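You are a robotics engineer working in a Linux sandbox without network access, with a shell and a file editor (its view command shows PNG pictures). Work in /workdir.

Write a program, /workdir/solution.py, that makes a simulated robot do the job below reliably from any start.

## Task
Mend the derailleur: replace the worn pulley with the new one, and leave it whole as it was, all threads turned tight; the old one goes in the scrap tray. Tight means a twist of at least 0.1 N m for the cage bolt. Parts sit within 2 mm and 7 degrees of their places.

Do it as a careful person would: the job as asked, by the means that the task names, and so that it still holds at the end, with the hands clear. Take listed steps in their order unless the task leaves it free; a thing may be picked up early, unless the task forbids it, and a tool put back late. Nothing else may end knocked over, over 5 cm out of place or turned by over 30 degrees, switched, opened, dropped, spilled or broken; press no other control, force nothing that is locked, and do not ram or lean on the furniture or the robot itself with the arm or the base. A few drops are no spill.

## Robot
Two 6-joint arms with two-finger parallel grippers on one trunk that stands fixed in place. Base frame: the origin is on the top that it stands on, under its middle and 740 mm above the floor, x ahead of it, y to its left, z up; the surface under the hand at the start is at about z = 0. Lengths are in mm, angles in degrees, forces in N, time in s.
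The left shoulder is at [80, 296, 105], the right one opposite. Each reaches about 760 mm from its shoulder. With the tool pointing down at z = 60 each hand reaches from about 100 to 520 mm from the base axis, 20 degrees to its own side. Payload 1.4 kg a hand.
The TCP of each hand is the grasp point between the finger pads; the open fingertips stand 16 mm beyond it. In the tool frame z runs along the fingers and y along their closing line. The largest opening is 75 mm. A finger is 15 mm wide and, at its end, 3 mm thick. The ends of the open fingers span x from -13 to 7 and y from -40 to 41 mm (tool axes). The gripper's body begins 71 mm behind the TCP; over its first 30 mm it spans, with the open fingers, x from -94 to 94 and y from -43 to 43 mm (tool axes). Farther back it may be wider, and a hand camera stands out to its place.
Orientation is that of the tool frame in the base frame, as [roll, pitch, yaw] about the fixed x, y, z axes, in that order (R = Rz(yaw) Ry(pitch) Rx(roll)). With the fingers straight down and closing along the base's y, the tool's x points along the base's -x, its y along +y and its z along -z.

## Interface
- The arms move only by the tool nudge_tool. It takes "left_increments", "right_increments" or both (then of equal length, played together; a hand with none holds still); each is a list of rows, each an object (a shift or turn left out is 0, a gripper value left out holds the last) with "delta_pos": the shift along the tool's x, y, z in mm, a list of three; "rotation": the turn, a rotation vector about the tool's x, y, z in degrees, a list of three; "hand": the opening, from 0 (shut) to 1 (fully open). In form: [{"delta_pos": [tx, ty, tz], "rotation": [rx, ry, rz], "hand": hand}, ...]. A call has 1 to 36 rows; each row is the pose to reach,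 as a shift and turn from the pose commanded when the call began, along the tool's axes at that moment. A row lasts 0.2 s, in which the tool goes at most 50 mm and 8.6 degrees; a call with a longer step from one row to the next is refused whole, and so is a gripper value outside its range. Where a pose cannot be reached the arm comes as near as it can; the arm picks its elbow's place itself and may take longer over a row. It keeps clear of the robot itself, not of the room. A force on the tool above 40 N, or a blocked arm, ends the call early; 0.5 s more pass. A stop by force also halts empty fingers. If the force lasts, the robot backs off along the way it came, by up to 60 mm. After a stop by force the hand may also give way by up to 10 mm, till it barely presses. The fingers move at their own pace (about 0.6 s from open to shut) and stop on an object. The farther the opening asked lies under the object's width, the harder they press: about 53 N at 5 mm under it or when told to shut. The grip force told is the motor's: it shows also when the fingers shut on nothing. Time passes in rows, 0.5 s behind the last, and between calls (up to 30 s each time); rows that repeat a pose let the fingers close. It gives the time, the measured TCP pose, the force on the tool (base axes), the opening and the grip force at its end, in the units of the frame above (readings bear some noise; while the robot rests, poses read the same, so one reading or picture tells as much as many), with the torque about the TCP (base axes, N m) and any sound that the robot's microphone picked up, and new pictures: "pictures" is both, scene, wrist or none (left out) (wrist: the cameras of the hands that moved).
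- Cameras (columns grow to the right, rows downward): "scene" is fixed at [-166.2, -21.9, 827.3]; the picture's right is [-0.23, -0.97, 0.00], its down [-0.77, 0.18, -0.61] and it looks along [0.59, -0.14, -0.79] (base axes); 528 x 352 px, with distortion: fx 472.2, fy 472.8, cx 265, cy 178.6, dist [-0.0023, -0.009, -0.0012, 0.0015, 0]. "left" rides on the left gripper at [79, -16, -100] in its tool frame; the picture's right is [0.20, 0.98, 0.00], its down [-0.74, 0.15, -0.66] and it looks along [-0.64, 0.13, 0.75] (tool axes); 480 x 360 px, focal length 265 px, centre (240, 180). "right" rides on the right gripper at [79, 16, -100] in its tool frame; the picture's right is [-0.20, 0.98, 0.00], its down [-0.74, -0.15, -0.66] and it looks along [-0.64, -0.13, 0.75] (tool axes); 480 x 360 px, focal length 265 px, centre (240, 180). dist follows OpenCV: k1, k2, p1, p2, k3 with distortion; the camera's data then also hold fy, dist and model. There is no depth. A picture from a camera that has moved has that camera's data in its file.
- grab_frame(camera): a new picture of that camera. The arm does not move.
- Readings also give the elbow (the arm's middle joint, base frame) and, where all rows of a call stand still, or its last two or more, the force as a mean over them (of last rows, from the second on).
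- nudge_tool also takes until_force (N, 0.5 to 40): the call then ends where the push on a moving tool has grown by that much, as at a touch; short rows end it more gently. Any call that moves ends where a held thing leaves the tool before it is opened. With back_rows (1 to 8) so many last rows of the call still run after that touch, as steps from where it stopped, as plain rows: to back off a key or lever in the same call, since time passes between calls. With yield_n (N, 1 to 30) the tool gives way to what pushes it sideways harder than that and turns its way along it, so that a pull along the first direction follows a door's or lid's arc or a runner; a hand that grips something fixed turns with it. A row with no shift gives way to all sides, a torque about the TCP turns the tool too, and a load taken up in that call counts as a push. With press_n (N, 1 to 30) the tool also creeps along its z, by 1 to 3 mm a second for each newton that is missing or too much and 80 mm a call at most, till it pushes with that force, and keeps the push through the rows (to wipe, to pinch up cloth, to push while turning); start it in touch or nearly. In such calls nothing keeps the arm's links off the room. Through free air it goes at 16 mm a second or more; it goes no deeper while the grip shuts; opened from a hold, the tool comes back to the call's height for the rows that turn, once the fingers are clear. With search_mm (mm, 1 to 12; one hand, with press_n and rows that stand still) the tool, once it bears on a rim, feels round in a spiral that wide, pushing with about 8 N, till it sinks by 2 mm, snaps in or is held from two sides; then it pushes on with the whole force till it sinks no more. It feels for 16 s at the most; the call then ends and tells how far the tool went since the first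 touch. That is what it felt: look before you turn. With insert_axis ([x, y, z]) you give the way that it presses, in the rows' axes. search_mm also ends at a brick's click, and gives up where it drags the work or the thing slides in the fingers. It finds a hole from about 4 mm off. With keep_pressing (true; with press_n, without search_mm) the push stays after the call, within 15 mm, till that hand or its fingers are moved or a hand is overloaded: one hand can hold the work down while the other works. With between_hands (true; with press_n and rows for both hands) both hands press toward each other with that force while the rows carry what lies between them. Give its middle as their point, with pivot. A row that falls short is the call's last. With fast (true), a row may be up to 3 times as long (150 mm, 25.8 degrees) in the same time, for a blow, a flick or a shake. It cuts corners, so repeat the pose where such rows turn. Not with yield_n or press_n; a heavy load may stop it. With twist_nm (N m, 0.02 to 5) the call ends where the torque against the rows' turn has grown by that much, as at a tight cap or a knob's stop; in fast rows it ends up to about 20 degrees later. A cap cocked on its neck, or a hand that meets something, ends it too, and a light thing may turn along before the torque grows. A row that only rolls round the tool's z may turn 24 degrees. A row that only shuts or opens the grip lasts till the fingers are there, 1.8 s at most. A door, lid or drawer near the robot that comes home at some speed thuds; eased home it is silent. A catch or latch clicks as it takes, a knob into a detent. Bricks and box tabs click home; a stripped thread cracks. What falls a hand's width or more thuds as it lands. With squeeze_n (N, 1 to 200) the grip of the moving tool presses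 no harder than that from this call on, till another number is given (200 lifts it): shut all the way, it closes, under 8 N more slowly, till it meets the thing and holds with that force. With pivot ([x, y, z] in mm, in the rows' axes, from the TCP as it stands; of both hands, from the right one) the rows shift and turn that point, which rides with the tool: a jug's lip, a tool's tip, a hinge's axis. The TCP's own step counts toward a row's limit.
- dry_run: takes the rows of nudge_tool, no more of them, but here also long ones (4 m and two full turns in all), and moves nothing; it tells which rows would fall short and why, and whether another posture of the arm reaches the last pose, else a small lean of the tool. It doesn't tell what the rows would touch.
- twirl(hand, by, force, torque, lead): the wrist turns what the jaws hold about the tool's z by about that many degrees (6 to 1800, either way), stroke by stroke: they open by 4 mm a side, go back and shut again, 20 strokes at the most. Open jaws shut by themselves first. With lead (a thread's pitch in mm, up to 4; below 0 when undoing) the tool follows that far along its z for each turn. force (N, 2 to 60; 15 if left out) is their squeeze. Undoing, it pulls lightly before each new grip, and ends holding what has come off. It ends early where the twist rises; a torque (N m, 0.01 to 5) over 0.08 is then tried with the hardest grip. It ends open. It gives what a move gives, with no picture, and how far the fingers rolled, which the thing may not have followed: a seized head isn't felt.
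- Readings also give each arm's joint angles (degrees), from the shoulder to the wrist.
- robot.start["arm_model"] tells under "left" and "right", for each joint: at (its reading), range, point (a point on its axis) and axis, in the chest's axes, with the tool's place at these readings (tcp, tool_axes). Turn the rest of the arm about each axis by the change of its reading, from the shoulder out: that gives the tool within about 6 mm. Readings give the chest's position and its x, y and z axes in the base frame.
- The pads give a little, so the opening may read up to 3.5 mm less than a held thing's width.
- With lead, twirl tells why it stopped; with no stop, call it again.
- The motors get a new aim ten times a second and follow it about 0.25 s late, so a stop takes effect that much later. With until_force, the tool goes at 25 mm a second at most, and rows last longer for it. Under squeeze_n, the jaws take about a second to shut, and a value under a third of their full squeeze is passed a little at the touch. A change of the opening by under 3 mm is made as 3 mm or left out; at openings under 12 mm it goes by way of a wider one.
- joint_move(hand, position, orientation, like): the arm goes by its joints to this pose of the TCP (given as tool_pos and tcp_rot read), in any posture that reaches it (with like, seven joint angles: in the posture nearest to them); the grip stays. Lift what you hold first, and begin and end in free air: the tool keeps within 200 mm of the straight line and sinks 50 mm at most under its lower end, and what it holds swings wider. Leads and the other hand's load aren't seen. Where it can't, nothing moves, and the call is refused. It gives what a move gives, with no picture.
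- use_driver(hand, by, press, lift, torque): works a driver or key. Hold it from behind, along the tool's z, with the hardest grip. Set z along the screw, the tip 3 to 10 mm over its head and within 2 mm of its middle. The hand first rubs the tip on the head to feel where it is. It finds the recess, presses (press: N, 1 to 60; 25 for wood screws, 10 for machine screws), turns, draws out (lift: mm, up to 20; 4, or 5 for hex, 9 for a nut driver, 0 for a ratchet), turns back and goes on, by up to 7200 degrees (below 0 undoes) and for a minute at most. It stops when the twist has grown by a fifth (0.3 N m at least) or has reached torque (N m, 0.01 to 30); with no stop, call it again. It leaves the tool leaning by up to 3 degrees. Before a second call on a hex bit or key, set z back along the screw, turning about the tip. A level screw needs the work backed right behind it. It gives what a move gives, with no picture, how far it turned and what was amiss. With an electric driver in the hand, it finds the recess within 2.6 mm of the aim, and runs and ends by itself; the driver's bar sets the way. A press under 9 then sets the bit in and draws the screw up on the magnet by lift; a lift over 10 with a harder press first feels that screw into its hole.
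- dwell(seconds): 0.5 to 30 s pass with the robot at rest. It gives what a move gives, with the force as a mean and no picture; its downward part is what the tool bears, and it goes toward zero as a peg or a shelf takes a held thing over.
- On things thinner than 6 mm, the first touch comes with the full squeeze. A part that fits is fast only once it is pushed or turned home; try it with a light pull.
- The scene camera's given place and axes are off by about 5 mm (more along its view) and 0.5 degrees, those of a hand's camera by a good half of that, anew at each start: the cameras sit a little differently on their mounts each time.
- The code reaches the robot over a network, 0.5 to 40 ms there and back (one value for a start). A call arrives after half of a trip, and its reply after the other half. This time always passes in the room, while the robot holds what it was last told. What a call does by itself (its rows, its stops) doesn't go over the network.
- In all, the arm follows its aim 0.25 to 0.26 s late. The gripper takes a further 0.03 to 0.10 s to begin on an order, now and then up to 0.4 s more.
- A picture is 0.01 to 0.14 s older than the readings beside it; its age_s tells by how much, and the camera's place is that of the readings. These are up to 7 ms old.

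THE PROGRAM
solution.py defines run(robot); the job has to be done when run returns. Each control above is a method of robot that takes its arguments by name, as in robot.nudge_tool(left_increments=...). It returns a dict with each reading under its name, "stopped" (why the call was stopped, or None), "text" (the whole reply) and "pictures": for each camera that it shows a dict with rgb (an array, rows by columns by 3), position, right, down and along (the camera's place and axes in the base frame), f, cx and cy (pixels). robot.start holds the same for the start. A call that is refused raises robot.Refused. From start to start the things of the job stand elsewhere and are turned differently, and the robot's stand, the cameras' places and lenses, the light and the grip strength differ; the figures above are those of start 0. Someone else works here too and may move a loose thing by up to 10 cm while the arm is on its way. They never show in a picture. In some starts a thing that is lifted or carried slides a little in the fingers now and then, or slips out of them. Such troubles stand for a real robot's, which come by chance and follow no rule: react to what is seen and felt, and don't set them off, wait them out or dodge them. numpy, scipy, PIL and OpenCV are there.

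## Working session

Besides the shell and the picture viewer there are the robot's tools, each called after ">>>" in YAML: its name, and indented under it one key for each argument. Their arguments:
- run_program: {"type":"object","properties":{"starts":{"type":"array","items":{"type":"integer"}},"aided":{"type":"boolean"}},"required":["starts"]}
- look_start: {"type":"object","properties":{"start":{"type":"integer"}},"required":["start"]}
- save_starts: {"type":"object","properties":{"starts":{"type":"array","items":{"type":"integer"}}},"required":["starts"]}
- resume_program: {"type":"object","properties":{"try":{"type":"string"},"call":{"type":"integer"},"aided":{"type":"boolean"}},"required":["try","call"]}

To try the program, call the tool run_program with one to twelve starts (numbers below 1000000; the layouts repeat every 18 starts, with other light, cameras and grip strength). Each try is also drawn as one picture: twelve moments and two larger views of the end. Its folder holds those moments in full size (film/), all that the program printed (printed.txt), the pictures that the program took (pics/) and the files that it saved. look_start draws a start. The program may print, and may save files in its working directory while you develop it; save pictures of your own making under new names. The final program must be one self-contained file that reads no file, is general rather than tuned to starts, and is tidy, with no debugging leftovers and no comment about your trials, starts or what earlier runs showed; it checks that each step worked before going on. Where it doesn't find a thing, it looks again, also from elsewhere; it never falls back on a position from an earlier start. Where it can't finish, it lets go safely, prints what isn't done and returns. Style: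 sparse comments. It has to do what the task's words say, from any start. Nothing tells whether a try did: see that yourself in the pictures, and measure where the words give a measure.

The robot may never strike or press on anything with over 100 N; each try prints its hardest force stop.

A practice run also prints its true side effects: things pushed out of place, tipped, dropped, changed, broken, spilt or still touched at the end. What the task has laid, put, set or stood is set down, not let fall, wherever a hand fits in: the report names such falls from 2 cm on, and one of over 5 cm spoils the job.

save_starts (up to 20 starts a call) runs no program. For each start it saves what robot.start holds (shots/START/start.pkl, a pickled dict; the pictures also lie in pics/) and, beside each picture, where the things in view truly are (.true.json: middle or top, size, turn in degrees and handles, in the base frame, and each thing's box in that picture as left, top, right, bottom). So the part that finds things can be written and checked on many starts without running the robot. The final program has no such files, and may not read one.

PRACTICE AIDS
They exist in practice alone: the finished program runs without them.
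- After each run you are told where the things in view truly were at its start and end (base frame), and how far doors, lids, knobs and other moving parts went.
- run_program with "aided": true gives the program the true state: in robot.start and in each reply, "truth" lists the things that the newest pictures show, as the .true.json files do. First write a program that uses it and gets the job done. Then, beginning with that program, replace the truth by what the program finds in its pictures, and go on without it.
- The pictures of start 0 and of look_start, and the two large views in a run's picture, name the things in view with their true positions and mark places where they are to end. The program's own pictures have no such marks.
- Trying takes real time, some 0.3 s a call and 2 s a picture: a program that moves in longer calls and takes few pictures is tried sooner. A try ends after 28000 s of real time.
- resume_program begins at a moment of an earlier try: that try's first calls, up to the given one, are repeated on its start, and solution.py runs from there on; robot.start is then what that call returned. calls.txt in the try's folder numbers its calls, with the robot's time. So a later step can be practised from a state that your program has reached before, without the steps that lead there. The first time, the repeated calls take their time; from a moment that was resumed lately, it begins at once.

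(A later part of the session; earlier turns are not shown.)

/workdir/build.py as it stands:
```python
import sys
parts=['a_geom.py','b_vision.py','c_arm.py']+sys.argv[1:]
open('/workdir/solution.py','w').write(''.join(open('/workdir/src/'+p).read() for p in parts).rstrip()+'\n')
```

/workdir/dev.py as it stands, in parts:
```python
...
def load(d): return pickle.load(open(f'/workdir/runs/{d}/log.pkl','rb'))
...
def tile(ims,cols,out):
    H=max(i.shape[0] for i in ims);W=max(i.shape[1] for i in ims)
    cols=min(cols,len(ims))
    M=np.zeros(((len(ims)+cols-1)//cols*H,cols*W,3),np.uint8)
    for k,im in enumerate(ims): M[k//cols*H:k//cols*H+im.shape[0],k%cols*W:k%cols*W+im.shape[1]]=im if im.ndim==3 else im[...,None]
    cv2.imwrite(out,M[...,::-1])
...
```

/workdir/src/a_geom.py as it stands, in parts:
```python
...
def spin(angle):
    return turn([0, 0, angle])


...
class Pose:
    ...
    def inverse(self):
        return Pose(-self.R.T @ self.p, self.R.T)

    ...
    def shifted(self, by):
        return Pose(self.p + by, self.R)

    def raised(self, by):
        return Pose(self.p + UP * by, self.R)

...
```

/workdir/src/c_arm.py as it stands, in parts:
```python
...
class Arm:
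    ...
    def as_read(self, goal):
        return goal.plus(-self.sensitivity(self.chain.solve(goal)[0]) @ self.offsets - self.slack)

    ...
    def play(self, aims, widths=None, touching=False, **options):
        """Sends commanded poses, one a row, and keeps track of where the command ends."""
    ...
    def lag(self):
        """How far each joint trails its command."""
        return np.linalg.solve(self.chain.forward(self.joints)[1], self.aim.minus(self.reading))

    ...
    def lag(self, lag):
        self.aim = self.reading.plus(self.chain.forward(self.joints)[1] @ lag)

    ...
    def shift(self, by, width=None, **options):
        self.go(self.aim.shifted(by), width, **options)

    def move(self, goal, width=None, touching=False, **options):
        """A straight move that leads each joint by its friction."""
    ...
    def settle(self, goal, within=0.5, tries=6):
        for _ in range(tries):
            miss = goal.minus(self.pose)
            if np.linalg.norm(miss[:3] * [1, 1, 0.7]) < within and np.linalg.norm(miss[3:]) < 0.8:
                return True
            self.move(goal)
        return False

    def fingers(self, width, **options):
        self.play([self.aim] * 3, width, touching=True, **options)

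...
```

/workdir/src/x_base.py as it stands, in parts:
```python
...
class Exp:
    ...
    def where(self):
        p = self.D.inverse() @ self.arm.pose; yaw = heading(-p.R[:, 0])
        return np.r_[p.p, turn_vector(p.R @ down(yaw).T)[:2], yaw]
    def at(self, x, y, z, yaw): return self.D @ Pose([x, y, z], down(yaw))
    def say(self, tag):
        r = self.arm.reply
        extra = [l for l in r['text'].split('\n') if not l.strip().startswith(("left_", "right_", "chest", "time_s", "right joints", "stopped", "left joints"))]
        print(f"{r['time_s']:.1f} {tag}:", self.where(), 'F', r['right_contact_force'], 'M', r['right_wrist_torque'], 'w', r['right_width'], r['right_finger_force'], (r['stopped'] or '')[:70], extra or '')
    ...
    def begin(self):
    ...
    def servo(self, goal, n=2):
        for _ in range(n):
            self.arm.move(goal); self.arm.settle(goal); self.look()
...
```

```bash
cd /workdir; cut -c1-170 runs/019_start1/printed.txt
```

```text
mount [  72.82   17.13 -110.15] 0.9765100671140939
  look 0 : n 162 share 0.85 corr [ 0.45 -1.6   0.86 -0.44 -0.12  2.45] sd [0.06 0.05 0.09] at [ 61.94  -0.94 117.16  -0.44  -0.06  47.55]
  look 1 : n 115 share 0.75 corr [-1.57  2.11  0.52 -0.04  0.09  0.3 ] sd [0.05 0.07 0.16] at [ 26.49 -20.   106.59  -0.11  -0.21   0.24]
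  look 2 : n 125 share 0.82 corr [ 0.26 -0.76 -0.55 -0.34 -0.06 -0.34] sd [0.07 0.05 0.09] at [ 20.96 -10.56 104.27  -0.05  -0.25  89.44]
  look 3 : n 104 share 0.85 corr [-0.8   0.64 -0.52  0.24  0.27 -0.03] sd [0.08 0.08 0.14] at [ 58.06 -10.72 105.     0.12   0.28 130.35]
  look 4 : n 135 share 0.84 corr [-0.51  0.94 -0.37 -0.04  0.19  0.28] sd [0.05 0.04 0.1 ] at [ 72.74   1.49 104.47  -0.01   0.09  45.05]
  look 5 : n 60 share 0.70 corr [ 0.69  0.61  0.39 -0.03 -0.26  0.13] sd [0.12 0.09 0.19] at [ 0.3   1.3  84.48 -0.06 -0.01 29.96]
  look 6 : n 60 share 0.73 corr [ 0.37  0.35 -0.06  0.   -0.15  0.1 ] sd [0.12 0.09 0.19] at [-0.3   0.06 83.42 -0.25  0.16 30.04]
20.2 press: [ 0.52  0.35 76.01  0.57 -0.32 29.84] F [2.4, 0.4, 7.0] M [-0.1, 0.04, -0.01] w 20.2 0.0  
21.5 grip: [ 0.04  0.11 75.91  0.48 -0.36 29.94] F [0.9, 0.5, 6.0] M [-0.03, 0.22, 0.03] w 12.2 51.8  
[-45.0]
undo 0 yaw [-1.4 -0.7 76.1  0.8  0.2 39.1] lag -0.34 M 0.006 [0.0, 0.02, 0.07, -0.01, -0.05] Fz 5.9 w 11.8 [-53.0] []
undo 1 yaw [-1.8 -0.8 75.9  0.9 -0.  49. ] lag -0.72 M -0.058 [-0.06, -0.04, -0.07, -0.04, -0.08] Fz 7.3 w 11.8 [-43.0] []
undo 2 yaw [-1.5 -1.  75.8  0.5  0.1 59.1] lag -0.72 M -0.060 [-0.07, -0.07, -0.05, -0.05, -0.06] Fz 5.1 w 11.8 [-32.0] []
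undo 3 yaw [-1.  -1.3 75.8  0.7 -0.1 68.9] lag -0.72 M -0.054 [-0.07, -0.04, -0.07, -0.06, -0.03] Fz 6.8 w 11.8 [-23.0] []
undo 4 yaw [-0.8 -1.4 75.8  0.5 -0.2 78.9] lag -0.72 M -0.050 [-0.05, -0.05, -0.08, -0.01, -0.06] Fz 6.5 w 11.8 [-12.0] []
undo 5 yaw [-0.4 -1.5 75.8  0.7 -0.2 89.1] lag -0.63 M -0.034 [-0.05, -0.03, -0.02, -0.03, -0.04] Fz 5.4 w 11.8 [-2.0] []
undo 6 yaw [-0.2 -1.3 76.   0.6 -0.3 99. ] lag -0.85 M -0.026 [-0.02, -0.05, -0.02, -0.02, -0.02] Fz 5.7 w 11.8 [8.0] []
undo 7 yaw [  0.1  -1.3  76.2   0.9  -0.6 109.1] lag -0.61 M -0.032 [-0.05, -0.04, -0.01, -0.03, -0.03] Fz 2.2 w 11.8 [19.0] []
undo 8 yaw [  0.5  -1.2  75.8   0.6  -0.6 118.9] lag -0.68 M -0.036 [-0.05, -0.04, -0.03, -0.03, -0.03] Fz 5.5 w 11.8 [28.0] []
undo 9 yaw [  1.   -1.2  75.7   0.9  -0.5 129.3] lag -0.61 M -0.036 [-0.02, -0.05, -0.04, 0.0, -0.07] Fz 5.8 w 11.8 [39.0] []
undo 10 yaw [  0.8  -0.7  75.6   0.8  -0.9 139. ] lag -0.71 M -0.040 [-0.02, -0.05, -0.03, -0.03, -0.07] Fz 4.6 w 11.8 [49.0] []
undo 11 yaw [  1.6  -0.4  75.7   1.2  -0.8 149.1] lag -0.75 M -0.036 [0.0, -0.07, -0.05, -0.01, -0.05] Fz 4.2 w 11.8 [59.0] []
undo 12 yaw [  2.3  -0.3  75.7   1.   -0.8 159.4] lag -0.58 M -0.028 [0.0, -0.01, -0.03, -0.04, -0.06] Fz 4.4 w 11.8 [69.0] []
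undo 13 yaw [  2.5  -0.1  75.6   1.   -0.8 169.4] lag -0.47 M -0.038 [-0.04, -0.08, -0.01, -0.03, -0.03] Fz 5.7 w 11.8 [79.0] []
do 0 yaw [  2.6  -0.6  75.5   1.   -0.8 160.2] lag 0.31 M 0.036 [0.07, 0.04, 0.01, 0.02, 0.04] Fz 5.1 w 11.8 [71.0] []
do 1 yaw [  2.3  -0.7  75.7   0.8  -1.1 150.2] lag 0.18 M 0.038 [0.04, 0.05, 0.04, 0.01, 0.05] Fz 6.3 w 11.8 [61.0] []
do 2 yaw [  2.   -1.5  75.6   0.8  -1.4 140.2] lag 0.18 M 0.040 [0.06, 0.03, 0.04, 0.03, 0.04] Fz 4.6 w 11.8 [51.0] []
do 3 yaw [  1.9  -1.6  75.8   0.6  -1.2 130. ] lag 0.23 M 0.032 [0.07, 0.02, 0.0, 0.03, 0.04] Fz 6.0 w 11.8 [41.0] []
do 4 yaw [  1.6  -1.8  75.8   0.7  -1.4 120.2] lag 0.26 M 0.030 [0.02, 0.01, 0.07, 0.03, 0.02] Fz 5.5 w 11.8 [31.0] []
do 5 yaw [  1.6  -2.1  75.8   0.5  -1.  110.4] lag 0.42 M 0.016 [0.05, 0.01, 0.01, -0.01, 0.02] Fz 6.1 w 11.8 [21.0] []
do 6 yaw [  0.2  -1.9  76.    0.3  -0.9 100.2] lag 0.37 M 0.038 [0.07, 0.03, 0.02, 0.06, 0.01] Fz 6.6 w 11.8 [11.0] []
do 7 yaw [ 0.4 -2.8 76.1  0.4 -0.6 90.2] lag 0.25 M 0.024 [0.01, 0.01, 0.04, -0.01, 0.07] Fz 6.1 w 11.8 [1.0] []
do 8 yaw [-0.  -2.5 75.8  0.2 -0.5 80.1] lag 0.27 M 0.058 [0.06, 0.02, 0.07, 0.1, 0.04] Fz 5.7 w 11.8 [-9.0] []
do 9 yaw [-0.4 -2.5 75.8  0.2 -0.4 70.4] lag 0.23 M 0.032 [0.06, 0.03, 0.02, 0.06, -0.01] Fz 4.9 w 11.8 [-18.0] []
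do 10 yaw [-0.9 -2.6 75.7  0.3 -0.2 60.4] lag 0.39 M 0.048 [0.04, 0.04, 0.05, 0.09, 0.02] Fz 6.2 w 11.8 [-28.0] []
do 11 yaw [-1.  -1.9 76.1  0.2 -0.1 50.4] lag 0.41 M 0.054 [0.07, 0.03, 0.04, 0.06, 0.07] Fz 4.3 w 11.8 [-38.0] []
do 12 yaw [-1.5 -1.5 76.   0.3 -0.2 40.8] lag 0.49 M 0.066 [0.04, 0.05, 0.09, 0.07, 0.08] Fz 6.1 w 11.8 [-48.0] []
do 13 yaw [-2.3 -1.  76.   0.4  0.2 30.5] lag 0.56 M 0.066 [0.1, 0.07, 0.04, 0.04, 0.08] Fz 5.6 w 11.8 [-57.0] []
do 14 yaw [-1.7 -0.9 75.8  0.6  0.2 20.6] lag 0.79 M 0.076 [0.1, 0.06, 0.07, 0.11, 0.04] Fz 3.7 w 11.8 [-66.0] []
do 15 yaw [-1.6 -0.5 76.1  0.7  0.3 10.6] lag 0.90 M 0.110 [0.09, 0.13, 0.1, 0.11, 0.12] Fz 4.7 w 11.8 [-76.0] []
do 16 yaw [-1.5 -0.2 76.   0.8  0.2  0.7] lag 0.84 M 0.086 [0.12, 0.11, 0.02, 0.09, 0.09] Fz 5.0 w 11.8 [-85.0] []
do 17 yaw [ 0.9  0.3 75.9  0.8 -0.3 -9.5] lag 0.98 M 0.120 [0.09, 0.11, 0.1, 0.16, 0.14] Fz 6.2 w 11.8 [-95.0] []
do 18 yaw [ -4.3   1.4  75.9   1.1   1.2 -19.2] lag 0.90 M 0.108 [0.08, 0.12, 0.14, 0.11, 0.09] Fz 4.8 w 11.8 [-102.0] []
do 19 yaw [ -4.5   3.1  76.2   1.5   1.3 -30. ] lag 0.66 M 0.054 [0.07, 0.1, 0.06, 0.04, 0.0] Fz 6.0 w 11.8 [-103.0] []
do 20 yaw [-10.    8.9  76.8   2.9   2.3 -39.2] lag -0.84 M -0.006 [-0.05, 0.0, -0.01, 0.0, 0.03] Fz 0.1 w 0.0 [-103.0] []
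undo 0 yaw [-11.1   7.9  76.8   2.8   2.5 -29.4] lag -1.68 M -0.010 [0.0, -0.01, 0.0, -0.03, -0.01] Fz 0.6 w 0.0 [-103.0] []
undo 1 yaw [-10.4   8.7  76.7   2.9   2.6 -19.8] lag -1.60 M -0.014 [-0.02, -0.03, -0.01, -0.02, 0.01] Fz 1.0 w 0.0 [-103.0] []
undo 2 yaw [-10.1   8.9  76.7   3.    2.5  -9.7] lag -1.54 M -0.012 [0.02, -0.03, -0.04, 0.01, -0.02] Fz 0.1 w 0.0 [-103.0] []
undo 3 yaw [-10.1   8.6  77.3   2.6   2.    0.1] lag -1.77 M -0.016 [-0.04, -0.03, -0.01, 0.01, -0.01] Fz -1.3 w 0.0 [-102.0] []
undo 4 yaw [-9.8  7.6 76.6  2.6  2.1 10. ] lag -1.65 M -0.014 [-0.01, 0.0, 0.02, -0.03, -0.05] Fz 0.2 w 0.0 [-102.0] []
undo 5 yaw [-10.    7.4  77.    2.6   1.9  20.1] lag -1.64 M -0.038 [-0.02, -0.06, -0.05, 0.0, -0.06] Fz 0.1 w 0.0 [-102.0] []
undo 6 yaw [-9.2  7.5 76.4  2.3  2.  30.1] lag -1.68 M -0.008 [0.04, -0.05, -0.03, 0.0, 0.0] Fz -1.0 w 0.0 [-102.0] []
undo 7 yaw [-10.5   7.1  76.4   2.6   1.9  40. ] lag -1.70 M -0.002 [-0.01, 0.01, -0.03, 0.01, 0.01] Fz -1.0 w 0.0 [-102.0] []
undo 8 yaw [-10.6   7.7  76.6   2.6   1.9  50.3] lag -1.74 M 0.004 [0.03, 0.0, -0.01, 0.02, -0.02] Fz -0.2 w 0.0 [-102.0] []
undo 9 yaw [-10.8   7.   76.4   2.6   2.   60.2] lag -1.69 M 0.004 [0.04, -0.02, 0.01, -0.02, 0.01] Fz 0.1 w 0.0 [-102.0] []
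undo 10 yaw [-10.2   7.8  76.4   2.5   2.   70.2] lag -1.59 M -0.020 [-0.01, -0.03, -0.03, -0.03, 0.0] Fz 0.5 w 0.0 [-102.0] []
undo 11 yaw [-9.9  7.3 76.4  2.5  1.8 80.2] lag -1.69 M -0.008 [0.0, -0.01, -0.02, 0.02, -0.03] Fz 1.2 w 0.0 [-102.0] []
undo 12 yaw [-10.1   7.6  76.4   2.2   1.6  90.3] lag -1.68 M -0.004 [0.0, -0.01, 0.0, -0.04, 0.03] Fz 1.0 w 0.0 [-102.0] []
undo 13 yaw [-10.1   7.8  76.5   2.3   2.1 100. ] lag -1.84 M -0.008 [-0.01, -0.01, -0.01, 0.03, -0.04] Fz 0.5 w 0.0 [-101.0] []
```

```bash
cd /workdir; awk '$2<23' runs/019_start1/calls.txt | tail -8; cat > src/x16.py <<'EOF'

def run(robot):
    X = Exp(robot, '/workdir/runs/019_start1/begin.pkl'); a = X.arm
    X.present['bolt0'] = False
    def yaw():
        r = robot.grab_frame(camera='right')
        return [(t['yaw']) for t in r['truth'] if t['name'] == 'cage bolt' and abs(X.D.inverse()(t['centre'])[0]) < 5]
    def slow(angle, step, **o):
        start, n = a.pose, min(36, int(abs(angle) / step))
        zero, aims = a.as_read(start).p, []
        for share in np.arange(1, n + 1) / n:
            turned = Pose(R=spin(-angle * share))
            aims.append((a.aim @ turned).shifted(a.as_read(start @ turned).p - zero))
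        a.play(aims, touching=True, **o)
        print(angle, o, X.where().round(1), 'lag %.2f' % a.lag[5], a.reply['right_wrist_torque'], a.force, a.width, yaw(), a.reply['stopped'])
    def grip(y):
        a.fingers(21); a.shift([0, 0, 12]); a.move(X.at(0, 0, 84, y)); X.servo(X.at(0, 0, 84, y), 1)
        g = X.at(0, 0, 78, y); a.move(g); a.settle(g, 0.4, 5); a.move(g.raised(-9), pace=2, touching=True)
        a.fingers(0, squeeze_n=200); X.say('grip'); print(yaw())
    grip(30)
    slow(20, 2, twist_nm=0.08)
    slow(100, 4)
    for t in (0.03, 0.05, 0.07, 0.09, 0.11, 0.13, 0.15):
        grip(170)
        y0 = yaw()[0]
        slow(-(y0 - 20), 5)
        slow(-144, 4, twist_nm=t)
        for _ in range(2): a.play([a.aim], touching=True); print('    ', a.reply['right_wrist_torque'], a.lag[5])
        b = yaw()[0]
        slow(50 - b, 5)
EOF
python3 build.py x_base.py x16.py
```

```text
19 16.3 s grab_frame
20 17.0 s nudge_tool
21 17.8 s nudge_tool
22 18.5 s nudge_tool
23 20.2 s nudge_tool
24 21.5 s nudge_tool
25 21.5 s grab_frame
26 22.4 s nudge_tool
```

>>> resume_program:
  try: "runs/019_start1"
  call: 22
  aided: true

```text
start 1: the program crashed; ended at 110 s after 87 calls; force stops 0; side effects: mech plate is still touched; mech bolt is still touched; picture: runs/020_start1/film.png
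truly, at the start (base frame, mm): guide pulley middle [341.0, -203.0, 67.0], turned -45.0 degrees; new pulley middle [360.0, -281.0, 5.0], turned -11.0 degrees; cage plate middle [366.0, -228.0, 80.0], turned -45.0 degrees; cage bolt middle [341.0, -202.0, 75.0], turned -45.0 degrees; cage bolt middle [392.0, -253.0, 75.0], turned -45.0 degrees; worn pulley middle [392.0, -254.0, 67.0], turned -45.0 degrees; scrap tray top [225.0, -30.0, 4.0], turned -45.0 degrees; derailleur parts board middle [564.0, -419.0, 26.0], turned -66.0 degrees; hex driver middle [629.0, -467.0, 84.0], turned -66.0 degrees; scrap tray middle [225.0, -30.0, 13.0], turned -45.0 degrees; derailleur leaflet middle [567.0, 33.0, 133.0], turned -36.0 degrees
truly, at the end (base frame, mm): guide pulley middle [341.0, -203.0, 67.0], turned -45.0 degrees; new pulley middle [360.0, -281.0, 5.0], turned -11.0 degrees; cage plate middle [366.0, -228.0, 80.0], turned -45.0 degrees; cage bolt middle [341.0, -202.0, 75.0], turned 22.0 degrees; cage bolt middle [392.0, -253.0, 75.0], turned -45.0 degrees; worn pulley middle [392.0, -254.0, 67.0], turned -45.0 degrees; scrap tray top [225.0, -30.0, 4.0], turned -45.0 degrees; scrap tray middle [225.0, -30.0, 13.0], turned -45.0 degrees; derailleur leaflet middle [567.0, 33.0, 133.0], turned -36.0 degrees; derailleur parts board middle [564.0, -419.0, 26.0], turned -66.0 degrees; hex driver middle [629.0, -467.0, 84.0], turned -66.0 degrees
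9] M [-0.05, 0.01, 0.04] w 11.8 52.1  
[52.0]
-32.0 {} [  0.9  -0.6  76.1   0.3  -0.9 138.7] lag 0.49 [0.21, 0.05, 0.07] [-0.7 -0.2  5.3] 11.8 [20.0] None
-144 {'twist_nm': 0.03} [ 0.1 -1.2 77.   0.1 -0.3 58.9] lag 0.05 [-0.04, 0.15, 0.04] [ 0.4 -0.4 -0.3] 11.8 [-60.0] stopped in row 21 (right hand): the torque grew by the amount asked; the commanded pose is now the measured one
     [0.0, -0.16, 0.0] -7.853717245694519e-05
     [-0.03, 0.14, -0.02] -0.005294977637503557
110.0 {} [  0.9  -0.3  76.6   0.5  -0.3 168.3] lag -0.57 [0.1, 0.04, -0.02] [0.5 0.6 0.5] 11.8 [48.0] None
  look 2 : n 90 share 0.83 corr [ 0.23 -0.9   0.32  0.    0.02 -0.11] sd [0.04 0.05 0.12] at [  0.24  -0.23  84.5   -0.05  -0.01 170.22]
78.9 grip: [  0.66  -0.32  76.13   0.43  -0.63 169.82] F [-0.2, -0.2, 3.8] M [0.08, 0.15, 0.01] w 11.8 52.1  
[49.0]
-29.0 {} [  1.4  -0.9  76.    0.5  -1.  141.3] lag 0.34 [-0.09, 0.08, 0.0] [-1.7 -0.7  5.2] 11.8 [22.0] None
-144 {'twist_nm': 0.05} [ 0.6 -1.9 77.3 -0.1 -0.7 54.7] lag 0.35 [-0.03, 0.02, -0.01] [0.7 0.3 1.5] 11.8 [-63.0] stopped in row 23 (right hand): the torque grew by the amount asked; the commanded pose is now the measured one
     [0.02, -0.06, 0.05] 0.36243197837649116
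     [0.0, 0.0, 0.08] 0.3572561227082549
113.0 {} [  1.3  -0.3  78.6   0.4  -0.7 166.9] lag -0.46 [0.06, 0.0, -0.01] [0.9 0.4 1.9] 6.1 [32.0] None
  look 3 : n 91 share 0.87 corr [-0.23  0.63  0.24  0.02 -0.    0.11] sd [0.04 0.06 0.12] at [ -0.97   0.55  84.44   0.09   0.07 170.42]
109.5 grip: [  0.79  -0.16  76.15   0.34  -0.19 169.82] F [-0.1, 0.2, 5.1] M [0.06, 0.1, 0.03] w 11.8 52.2  
[22.0]
Traceback (most recent call last):
  File "solution.py", line 672, in run
    slow(-(y0 - 20), 5)
    ~~~~^^^^^^^^^^^^^^^
  File "solution.py", line 660, in slow
    a.play(aims, touching=True, **o)
    ~~~~~~^^^^^^^^^^^^^^^^^^^^^^^^^^
  File "solution.py", line 490, in play
    self.reply = self.robot.nudge_tool(right_increments=rows, **options)
                 ~~~~~~~~~~~~~~~~~~~~~^^^^^^^^^^^^^^^^^^^^^^^^^^^^^^^^^^
Refused: the rows must be a list of 1 to 36 entries
```

```bash
cd /workdir; grep -v look runs/020_start1/printed.txt | cut -c1-230
```

```text
25.5 grip: [-0.37 -0.18 76.    0.36 -0.1  30.08] F [0.7, 0.3, 7.6] M [-0.06, -0.13, 0.02] w 12.2 52.2  
[-45.0]
20 {'twist_nm': 0.08} [-2.3 -1.5 76.2  0.3 -0.1 49. ] lag -0.91 [-0.03, 0.2, -0.12] [-0.5 -1.1  5.2] 11.8 [-43.0] None
100 {} [  2.4  -0.7  76.2   0.9  -0.8 149.3] lag -0.36 [0.2, 0.11, -0.02] [0.6 0.9 6.9] 11.8 [59.0] None
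50.7 grip: [  0.7   -0.04  75.93   0.29  -0.41 169.98] F [-0.9, 1.0, 4.9] M [-0.05, 0.01, 0.04] w 11.8 52.1  
[52.0]
-32.0 {} [  0.9  -0.6  76.1   0.3  -0.9 138.7] lag 0.49 [0.21, 0.05, 0.07] [-0.7 -0.2  5.3] 11.8 [20.0] None
-144 {'twist_nm': 0.03} [ 0.1 -1.2 77.   0.1 -0.3 58.9] lag 0.05 [-0.04, 0.15, 0.04] [ 0.4 -0.4 -0.3] 11.8 [-60.0] stopped in row 21 (right hand): the torque grew by the amount asked; the commanded pose is now the measured one
     [0.0, -0.16, 0.0] -7.853717245694519e-05
     [-0.03, 0.14, -0.02] -0.005294977637503557
110.0 {} [  0.9  -0.3  76.6   0.5  -0.3 168.3] lag -0.57 [0.1, 0.04, -0.02] [0.5 0.6 0.5] 11.8 [48.0] None
78.9 grip: [  0.66  -0.32  76.13   0.43  -0.63 169.82] F [-0.2, -0.2, 3.8] M [0.08, 0.15, 0.01] w 11.8 52.1  
[49.0]
-29.0 {} [  1.4  -0.9  76.    0.5  -1.  141.3] lag 0.34 [-0.09, 0.08, 0.0] [-1.7 -0.7  5.2] 11.8 [22.0] None
-144 {'twist_nm': 0.05} [ 0.6 -1.9 77.3 -0.1 -0.7 54.7] lag 0.35 [-0.03, 0.02, -0.01] [0.7 0.3 1.5] 11.8 [-63.0] stopped in row 23 (right hand): the torque grew by the amount asked; the commanded pose is now the measured one
     [0.02, -0.06, 0.05] 0.36243197837649116
     [0.0, 0.0, 0.08] 0.3572561227082549
113.0 {} [  1.3  -0.3  78.6   0.4  -0.7 166.9] lag -0.46 [0.06, 0.0, -0.01] [0.9 0.4 1.9] 6.1 [32.0] None
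109.5 grip: [  0.79  -0.16  76.15   0.34  -0.19 169.82] F [-0.1, 0.2, 5.1] M [0.06, 0.1, 0.03] w 11.8 52.2  
[22.0]
Traceback (most recent call last):
  File "solution.py", line 672, in run
    slow(-(y0 - 20), 5)
    ~~~~^^^^^^^^^^^^^^^
  File "solution.py", line 660, in slow
    a.play(aims, touching=True, **o)
    ~~~~~~^^^^^^^^^^^^^^^^^^^^^^^^^^
  File "solution.py", line 490, in play
    self.reply = self.robot.nudge_tool(right_increments=rows, **options)
                 ~~~~~~~~~~~~~~~~~~~~~^^^^^^^^^^^^^^^^^^^^^^^^^^^^^^^^^^
Refused: the rows must be a list of 1 to 36 entries
```

```bash
cd /workdir; python3 - <<'EOF'
s=open('src/x16.py').read()
i=s.index("    grip(30)")
s=s[:i]+'''    grip(30)
    slow(120, 4)
    for t in (0.02, 0.04, 0.06, 0.08, 0.10, 0.12, 0.14, 0.16):
        grip(170)
        y0 = yaw()[0]
        if y0 > -5: slow(-(y0 + 10), 3)
        for k in range(2):
            slow(-72, 2, twist_nm=t)
            if a.reply['stopped']: break
        y = X.where()[5]; grip(y)
        slow(30 - yaw()[0], 5)
'''
open('src/x16.py','w').write(s)
EOF
python3 build.py x_base.py x16.py
```

```text
(no output)
```

>>> resume_program:
  try: "runs/019_start1"
  call: 22
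  aided: true

```text
start 1: the program ran to its end; ended at 408 s after 340 calls; force stops 0; side effects: none; picture: runs/021_start1/film.png
truly, at the start (base frame, mm): guide pulley middle [341.0, -203.0, 67.0], turned -45.0 degrees; new pulley middle [360.0, -281.0, 5.0], turned -11.0 degrees; cage plate middle [366.0, -228.0, 80.0], turned -45.0 degrees; cage bolt middle [341.0, -202.0, 75.0], turned -45.0 degrees; cage bolt middle [392.0, -253.0, 75.0], turned -45.0 degrees; worn pulley middle [392.0, -254.0, 67.0], turned -45.0 degrees; scrap tray top [225.0, -30.0, 4.0], turned -45.0 degrees; derailleur parts board middle [564.0, -419.0, 26.0], turned -66.0 degrees; hex driver middle [629.0, -467.0, 84.0], turned -66.0 degrees; scrap tray middle [225.0, -30.0, 13.0], turned -45.0 degrees; derailleur leaflet middle [567.0, 33.0, 133.0], turned -36.0 degrees
truly, at the end (base frame, mm): guide pulley middle [341.0, -203.0, 67.0], turned -45.0 degrees; new pulley middle [360.0, -281.0, 5.0], turned -11.0 degrees; cage plate middle [366.0, -228.0, 80.0], turned -45.0 degrees; cage bolt middle [341.0, -202.0, 75.0], turned -73.0 degrees; worn pulley middle [392.0, -254.0, 67.0], turned -45.0 degrees; scrap tray top [225.0, -30.0, 4.0], turned -45.0 degrees; scrap tray middle [225.0, -30.0, 13.0], turned -45.0 degrees; derailleur leaflet middle [567.0, 33.0, 133.0], turned -36.0 degrees; derailleur parts board middle [564.0, -419.0, 26.0], turned -66.0 degrees; hex driver middle [629.0, -467.0, 84.0], turned -66.0 degrees
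 0.09 0.12] at [-0.12  0.44 83.94 -0.05 -0.25 -5.26]
303.1 grip: [-0.84  0.   76.21  0.47 -0.12 -4.77] F [-0.9, -1.8, 4.5] M [-0.06, 0.02, 0.08] w 11.8 52.6  
[-91.0]
121.0 {} [  0.4  -1.4  76.3   0.5  -0.4 115.4] lag -0.47 [0.17, -0.03, -0.04] [ 0.3 -1.8  4.4] 11.8 [25.0] None
  look 13 : n 93 share 0.85 corr [ 0.06 -0.23 -0.08  0.01  0.03 -0.04] sd [0.04 0.05 0.11] at [  0.3    0.12  83.67   0.02  -0.05 169.91]
323.8 grip: [  0.99  -0.17  76.28   0.29  -0.21 169.9 ] F [-0.1, 0.2, 5.5] M [0.1, 0.15, -0.02] w 11.8 51.7  
[22.0]
-32.0 {} [  0.4  -0.3  76.    0.2  -0.8 138.6] lag 0.46 [0.14, 0.02, 0.03] [-1.3  0.3  5.4] 11.8 [-10.0] None
-72 {'twist_nm': 0.14} [ 0.1 -1.4 76.   0.2 -0.5 67.1] lag 1.16 [0.01, 0.11, 0.12] [ 1.7 -0.1  5.5] 11.8 [-78.0] None
-72 {'twist_nm': 0.14} [-10.1 -13.   77.6  -2.7   1.9  49.3] lag -0.56 [0.0, 0.01, -0.01] [-1.  -0.4 -0.1] 0.0 [-79.0] stopped in row 9 (right hand): the held thing left the tool; the commanded pose is now the measured one
  look 14 : n 77 share 0.72 corr [ 0.01  0.63 -0.14 -0.04 -0.04  0.13] sd [0.08 0.05 0.1 ] at [ 0.65  0.57 84.57  0.18 -0.45 49.27]
355.0 grip: [-1.7  -1.85 76.04  0.51  0.2  49.16] F [0.8, 0.8, 4.9] M [-0.03, -0.06, -0.04] w 11.8 52.3  
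[-74.0]
104.0 {} [  1.7  -0.7  76.5   0.8  -0.4 152.7] lag -0.31 [-0.08, 0.01, -0.08] [1.7 1.1 5.4] 11.8 [33.0] None
  look 15 : n 90 share 0.83 corr [-0.31  0.63  0.18  0.02  0.06  0.13] sd [0.04 0.06 0.12] at [ -0.73   0.59  83.9    0.16   0.25 170.07]
374.6 grip: [  0.18   0.09  76.43   0.43  -0.42 169.77] F [-0.3, 0.5, 4.6] M [-0.03, 0.05, 0.02] w 11.8 51.9  
[21.0]
-31.0 {} [  0.3  -0.4  76.5   0.3  -0.7 139.8] lag 0.45 [0.12, 0.06, 0.02] [-2.2 -0.2  5. ] 11.8 [-9.0] None
-72 {'twist_nm': 0.16} [-0.4 -1.4 76.2  0.2 -0.3 68.1] lag 1.01 [-0.05, 0.14, 0.12] [1.3 0.7 5.5] 11.8 [-77.0] None
-72 {'twist_nm': 0.16} [-17.    0.   77.9   0.5   3.9  -4.1] lag -0.92 [0.01, 0.02, -0.04] [-0.1  0.2  0.1] 0.0 [-79.0] stopped in row 36 (right hand): the held thing left the tool; the commanded pose is now the measured one
  look 16 : n 80 share 0.73 corr [ 0.23  0.08  0.1   0.05 -0.04 -0.04] sd [0.06 0.09 0.12] at [ 0.24 -0.07 84.16  0.21 -0.09 -4.18]
405.3 grip: [-2.71  0.76 76.23  0.76  0.35 -4.08] F [-0.2, -0.9, 3.0] M [0.1, 0.16, -0.01] w 12.2 52.6  
[-79.0]
109.0 {} [-14.1  -9.   77.7  -0.8   3.3  33. ] lag -0.47 [0.01, 0.05, 0.02] [-0.1 -0.5  0.2] 0.0 [-73.0] stopped in row 8 (right hand): the held thing left the tool; the commanded pose is now the measured one
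```

```bash
cd /workdir; grep -v look runs/021_start1/printed.txt | cut -c1-200
```

```text
25.5 grip: [-0.83 -0.38 76.2   0.41 -0.18 30.08] F [0.7, 0.4, 6.4] M [-0.04, 0.03, 0.0] w 12.2 51.6  
[-45.0]
120 {} [  1.2  -0.2  76.1   0.9  -0.6 149. ] lag -0.84 [-0.12, 0.09, -0.09] [0.  0.7 5.4] 11.8 [59.0] None
40.3 grip: [  0.16  -0.23  76.72   0.46  -0.21 170.07] F [-0.6, 0.2, 5.1] M [0.09, 0.15, 0.01] w 11.8 51.7  
[52.0]
-62.0 {} [  0.6  -0.2  76.5   0.2  -0.9 108.7] lag 0.20 [0.12, -0.02, 0.01] [-1.   0.8  5.7] 11.8 [-11.0] None
-72 {'twist_nm': 0.02} [ 0.7 -0.6 77.2  0.1 -0.6 83.7] lag 0.01 [-0.07, 0.09, 0.03] [1.  1.1 0.2] 11.8 [-35.0] stopped in row 14 (right hand): the torque grew by the amount asked; the commanded pose i
63.4 grip: [-0.14  0.92 76.1   0.59 -0.1  83.42] F [0.5, 0.6, 5.0] M [-0.09, 0.11, 0.03] w 11.8 51.9  
[-35.0]
65.0 {} [ -0.6   0.8  76.3   1.1   0.  147.9] lag -0.69 [0.12, 0.07, -0.09] [-1.   0.5  4.7] 11.8 [28.0] None
81.6 grip: [ -0.18  -0.09  76.45   0.57  -0.52 169.86] F [0.3, 1.0, 4.8] M [-0.14, 0.01, -0.03] w 11.8 52.2  
[21.0]
-31.0 {} [  0.4  -0.2  76.4   0.5  -1.1 139.9] lag 0.32 [0.15, 0.07, 0.03] [-1.1  0.3  4.8] 11.8 [-9.0] None
-72 {'twist_nm': 0.04} [ 0.4 -1.1 78.7  0.2 -1.  87.6] lag 0.00 [0.12, -0.08, -0.05] [-0.6 -0.4  0.9] 6.7 [-60.0] stopped in row 27 (right hand): the torque grew by the amount asked; the commanded pos
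105.9 grip: [-0.32  0.22 76.13  0.23 -0.04 87.42] F [1.2, 1.0, 5.0] M [-0.07, 0.1, 0.09] w 11.8 51.5  
[-61.0]
91.0 {} [  1.2   0.1  76.    0.5  -0.3 178.6] lag -0.19 [0.14, 0.17, -0.04] [-0.7  1.   4.4] 11.8 [28.0] None
118.8 grip: [ -0.03  -0.15  76.23   0.49  -0.19 170.18] F [-1.5, 0.5, 6.7] M [0.06, 0.16, 0.01] w 11.8 52.2  
[21.0]
-31.0 {} [  0.1  -0.1  76.2   0.7  -0.8 139.7] lag 0.23 [-0.14, 0.04, 0.04] [-2.1  1.1  4.8] 11.8 [-9.0] None
-72 {'twist_nm': 0.06} [ 0.9 -0.6 78.5  0.4 -1.3 92.1] lag -0.33 [0.18, -0.05, -0.03] [ 0.6 -0.8  1.6] 6.7 [-56.0] stopped in row 25 (right hand): the torque grew by the amount asked; the commanded po
143.5 grip: [-0.77  0.17 75.99  0.84 -0.46 92.21] F [0.2, 0.3, 5.5] M [-0.09, 0.14, 0.01] w 11.8 52.3  
[-56.0]
86.0 {} [  1.4   0.3  76.2   0.8  -0.8 177.7] lag -0.46 [-0.1, -0.06, -0.03] [-0.2  0.7  3.3] 11.8 [27.0] None
163.2 grip: [ -0.25   0.15  76.44   0.37  -0.41 170.07] F [-1.1, 1.2, 4.4] M [0.02, 0.14, 0.03] w 11.8 51.3  
[21.0]
-31.0 {} [  0.1   0.   76.3   0.4  -1.1 139.5] lag 0.14 [-0.07, 0.08, 0.05] [0.6 1.3 4.8] 11.8 [-10.0] None
-72 {'twist_nm': 0.08} [ 0.1 -1.  76.2  0.1 -0.8 68.1] lag 0.98 [-0.05, 0.13, 0.14] [-0.2  0.9  4.5] 11.8 [-78.0] None
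-72 {'twist_nm': 0.08} [-12.5 -15.7  77.8  -3.2   2.4  45.1] lag -0.51 [-0.02, 0.0, -0.01] [-0.8  0.5 -0.1] 0.0 [-92.0] stopped in row 12 (right hand): the held thing left the tool; the commanded pose
196.9 grip: [-1.44 -0.97 76.12  0.49 -0.02 45.04] F [0.9, 0.1, 6.2] M [-0.06, -0.21, 0.03] w 12.2 51.7  
[-92.0]
122.0 {} [  2.1   0.4  76.    1.1  -0.6 166.1] lag -0.75 [0.13, 0.16, -0.02] [ 0.5 -0.2  4.7] 11.8 [16.0] None
216.4 grip: [  1.01  -0.19  76.41   0.65  -0.46 170.03] F [-0.8, 0.2, 5.4] M [-0.08, 0.01, -0.02] w 11.8 52.0  
[20.0]
-30.0 {} [  1.3  -0.9  76.2   0.6  -0.8 140.6] lag 0.45 [-0.15, 0.0, 0.02] [-1.5  0.   4. ] 11.8 [-9.0] None
-72 {'twist_nm': 0.1} [ 0.3 -1.6 76.4  0.3 -0.4 69.2] lag 1.10 [0.03, 0.03, 0.12] [1.7 0.6 5.4] 11.8 [-77.0] None
-72 {'twist_nm': 0.1} [-2.3 -0.2 76.3  0.2  0.3 -3. ] lag 0.87 [0.06, 0.12, 0.06] [ 0.8 -1.2  5.5] 11.8 [-90.0] None
250.9 grip: [-0.35  0.34 75.61  0.66 -0.09 -2.61] F [0.7, -0.2, 5.5] M [-0.15, -0.09, 0.01] w 11.8 51.8  
[-91.0]
121.0 {} [ -0.2  -0.1  76.1   1.1  -0.3 117.7] lag -0.39 [-0.03, 0.06, -0.06] [0.7 2.3 7. ] 11.8 [27.0] None
268.6 grip: [  0.39  -0.81  76.23   0.33  -0.01 169.92] F [-0.4, 1.3, 6.1] M [0.07, 0.11, -0.01] w 11.8 51.9  
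[22.0]
-32.0 {} [  0.3  -0.2  76.3   0.3  -0.7 138.3] lag 0.14 [-0.05, 0.02, 0.0] [-2.7 -0.3  4.6] 11.8 [-11.0] None
-72 {'twist_nm': 0.12} [ 0.7 -0.7 76.2  0.7 -0.7 66.9] lag 0.99 [0.02, 0.05, 0.11] [0.1 0.6 4.5] 11.8 [-78.0] None
-72 {'twist_nm': 0.12} [-1.6 -0.  76.   0.1  0.1 -5.1] lag 0.93 [-0.17, -0.07, 0.1] [ 0.4 -0.4  4.1] 12.2 [-90.0] None
303.1 grip: [-0.84  0.   76.21  0.47 -0.12 -4.77] F [-0.9, -1.8, 4.5] M [-0.06, 0.02, 0.08] w 11.8 52.6  
[-91.0]
121.0 {} [  0.4  -1.4  76.3   0.5  -0.4 115.4] lag -0.47 [0.17, -0.03, -0.04] [ 0.3 -1.8  4.4] 11.8 [25.0] None
323.8 grip: [  0.99  -0.17  76.28   0.29  -0.21 169.9 ] F [-0.1, 0.2, 5.5] M [0.1, 0.15, -0.02] w 11.8 51.7  
[22.0]
-32.0 {} [  0.4  -0.3  76.    0.2  -0.8 138.6] lag 0.46 [0.14, 0.02, 0.03] [-1.3  0.3  5.4] 11.8 [-10.0] None
-72 {'twist_nm': 0.14} [ 0.1 -1.4 76.   0.2 -0.5 67.1] lag 1.16 [0.01, 0.11, 0.12] [ 1.7 -0.1  5.5] 11.8 [-78.0] None
-72 {'twist_nm': 0.14} [-10.1 -13.   77.6  -2.7   1.9  49.3] lag -0.56 [0.0, 0.01, -0.01] [-1.  -0.4 -0.1] 0.0 [-79.0] stopped in row 9 (right hand): the held thing left the tool; the commanded pose i
355.0 grip: [-1.7  -1.85 76.04  0.51  0.2  49.16] F [0.8, 0.8, 4.9] M [-0.03, -0.06, -0.04] w 11.8 52.3  
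[-74.0]
104.0 {} [  1.7  -0.7  76.5   0.8  -0.4 152.7] lag -0.31 [-0.08, 0.01, -0.08] [1.7 1.1 5.4] 11.8 [33.0] None
374.6 grip: [  0.18   0.09  76.43   0.43  -0.42 169.77] F [-0.3, 0.5, 4.6] M [-0.03, 0.05, 0.02] w 11.8 51.9  
[21.0]
-31.0 {} [  0.3  -0.4  76.5   0.3  -0.7 139.8] lag 0.45 [0.12, 0.06, 0.02] [-2.2 -0.2  5. ] 11.8 [-9.0] None
-72 {'twist_nm': 0.16} [-0.4 -1.4 76.2  0.2 -0.3 68.1] lag 1.01 [-0.05, 0.14, 0.12] [1.3 0.7 5.5] 11.8 [-77.0] None
-72 {'twist_nm': 0.16} [-17.    0.   77.9   0.5   3.9  -4.1] lag -0.92 [0.01, 0.02, -0.04] [-0.1  0.2  0.1] 0.0 [-79.0] stopped in row 36 (right hand): the held thing left the tool; the commanded pose
405.3 grip: [-2.71  0.76 76.23  0.76  0.35 -4.08] F [-0.2, -0.9, 3.0] M [0.1, 0.16, -0.01] w 12.2 52.6  
[-79.0]
109.0 {} [-14.1  -9.   77.7  -0.8   3.3  33. ] lag -0.47 [0.01, 0.05, 0.02] [-0.1 -0.5  0.2] 0.0 [-73.0] stopped in row 8 (right hand): the held thing left the tool; the commanded pose is now the meas
```

```bash
cd /workdir; ls shots/0 shots/0/pics; python3 - <<'EOF'
import json,glob
for s in range(18):
    T={}
    for f in glob.glob(f'shots/{s}/pics/*.true.json'):
        j=json.load(open(f))
        L=j if isinstance(j,list) else j.get('things',j)
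        for t in L:
            if 'centre' in t: T[t['name']]=t
    if s==0: print(T.get('hex driver')); print(T.get('derailleur parts board'))
    d=T.get('hex driver'); b=T.get('derailleur parts board'); g=T.get('guide pulley')
    import numpy as np
    print(s, g and g['centre'], d and (d['centre'], d['yaw'], round(np.hypot(d['centre'][0]-60,d['centre'][1]+300))), b and (b['centre'],b['yaw']))
EOF
```

```text
shots/0:
pics
start.pkl

shots/0/pics:
000_left.json
000_left.png
000_left.true.json
000_right.json
000_right.png
000_right.true.json
000_scene.json
000_scene.png
000_scene.true.json
{'name': 'hex driver', 'centre': [619.0, -397.0, 84.0], 'size': [27.0, 23.0, 143.0], 'yaw': -22.0, 'tilt': 0, 'foot_top_z': [12.0, 155.0]}
{'name': 'derailleur parts board', 'centre': [539.0, -408.0, 26.0], 'size': [230.0, 160.0, 52.0], 'yaw': -22.0, 'tilt': 0, 'foot_top_z': [0.0, 52.0]}
0 [341.0, -203.0, 67.0] ([619.0, -397.0, 84.0], -22.0, 567) ([539.0, -408.0, 26.0], -22.0)
1 [341.0, -203.0, 67.0] ([629.0, -467.0, 84.0], -66.0, 593) ([564.0, -419.0, 26.0], -66.0)
2 [270.0, -273.0, 67.0] ([601.0, -406.0, 84.0], -15.0, 551) ([523.0, -426.0, 26.0], -15.0)
3 [341.0, -273.0, 67.0] ([698.0, -438.0, 84.0], -30.0, 653) ([618.0, -437.0, 26.0], -30.0)
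4 [341.0, -203.0, 67.0] ([600.0, -509.0, 84.0], -81.0, 579) ([550.0, -446.0, 26.0], -81.0)
5 [341.0, -203.0, 67.0] None ([604.0, -381.0, 26.0], -29.0)
6 [306.0, -238.0, 67.0] ([675.0, -387.0, 84.0], -41.0, 621) ([596.0, -371.0, 26.0], -41.0)
7 [341.0, -203.0, 67.0] ([708.0, -412.0, 84.0], -58.0, 658) ([637.0, -373.0, 26.0], -58.0)
8 [341.0, -203.0, 67.0] ([662.0, -392.0, 84.0], -12.0, 609) ([585.0, -416.0, 26.0], -12.0)
9 [270.0, -273.0, 67.0] ([468.0, -581.0, 84.0], -73.0, 495) ([409.0, -526.0, 26.0], -73.0)
10 [270.0, -273.0, 67.0] None ([516.0, -416.0, 26.0], -47.0)
11 [377.0, -238.0, 67.0] ([672.0, -459.0, 84.0], -21.0, 632) ([592.0, -471.0, 26.0], -21.0)
12 [341.0, -203.0, 67.0] None ([556.0, -418.0, 26.0], -65.0)
13 [341.0, -273.0, 67.0] ([591.0, -578.0, 84.0], -61.0, 599) ([523.0, -535.0, 26.0], -61.0)
14 [341.0, -203.0, 67.0] ([531.0, -443.0, 84.0], -46.0, 492) ([454.0, -421.0, 26.0], -46.0)
15 [377.0, -238.0, 67.0] None ([629.0, -331.0, 26.0], -41.0)
16 [341.0, -203.0, 67.0] ([688.0, -393.0, 84.0], -28.0, 635) ([608.0, -396.0, 26.0], -28.0)
17 [306.0, -238.0, 67.0] ([653.0, -420.0, 84.0], -21.0, 605) ([574.0, -433.0, 26.0], -21.0)
```

```bash
cd /workdir; python3 - <<'EOF'
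import cv2,numpy as np
ims=[]
for s in (0,3,5,7,9,12):
    im=cv2.imread(f'shots/{s}/pics/000_scene.png'); ims.append(im)
from dev import tile
tile([i[...,::-1] for i in ims],3,'tmp/m.png')
EOF
```

```text
(no output)
```

View /workdir/tmp/m.png

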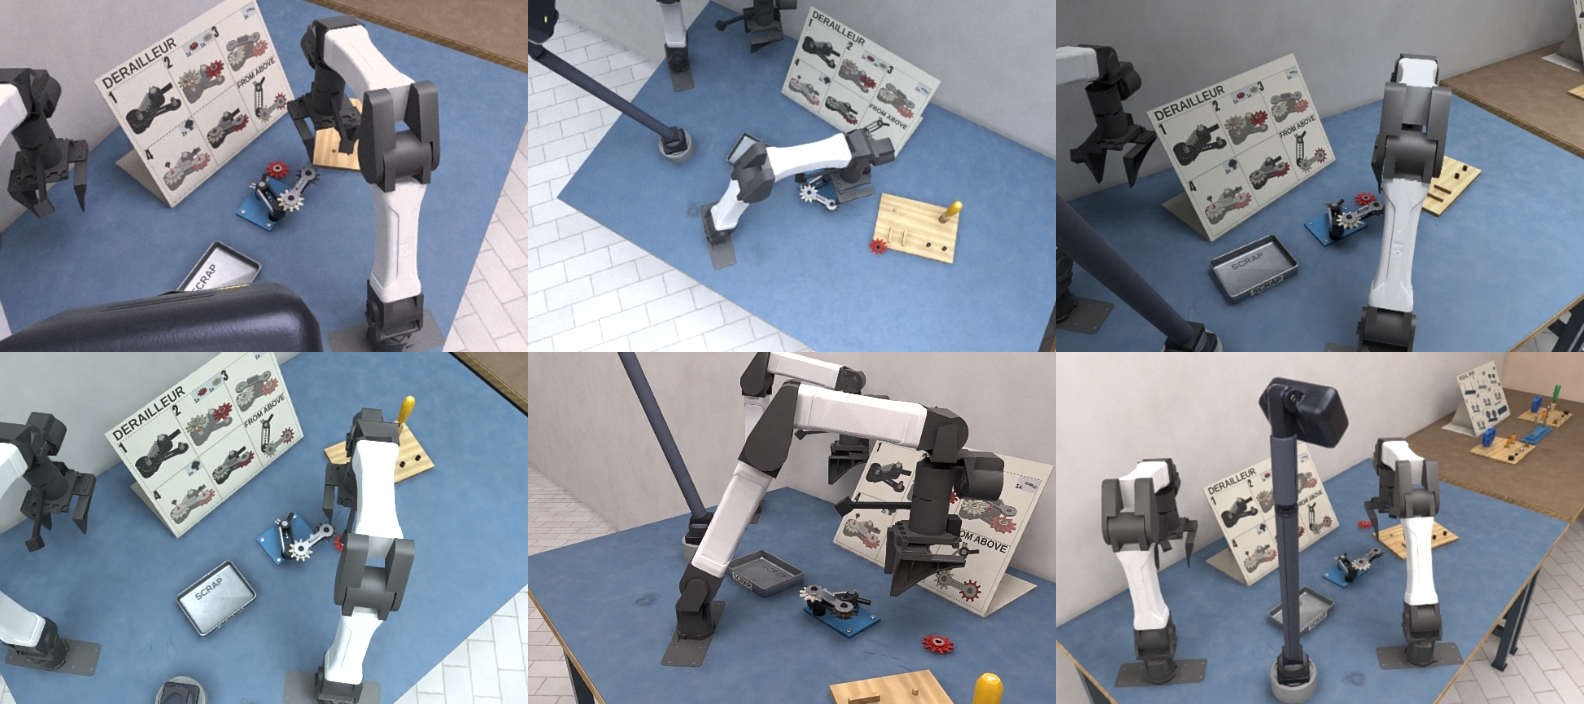

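```bash
cd /workdir; python3 - <<'EOF'
s=open('src/x16.py').read()
i=s.index("    grip(30)")
s=s[:i]+'''    def head(y, press):
        a.fingers(21); a.shift([0, 0, 12]); a.move(X.at(0, 0, 88, y)); X.servo(X.at(0, 0, 84, y), 1)
        g = X.at(0, 0, 79.5, y); a.move(g); a.settle(g, 0.4, 5); a.fingers(0, squeeze_n=10); a.fingers(0, squeeze_n=10)
        a.move(g.raised(-press), pace=2, touching=True); X.say('head')
        a.fingers(0, squeeze_n=200); X.say('grip'); print(yaw())
    for press, step in ((10, 1), (20, 2)):
        head(150, press)
        for k in range(14): slow(-8, step)
        grip(30); slow(-40 - yaw()[0], 0.5); slow(2, 2)
'''
open('src/x17.py','w').write(s)
EOF
python3 build.py x_base.py x17.py
```

```text
(no output)
```

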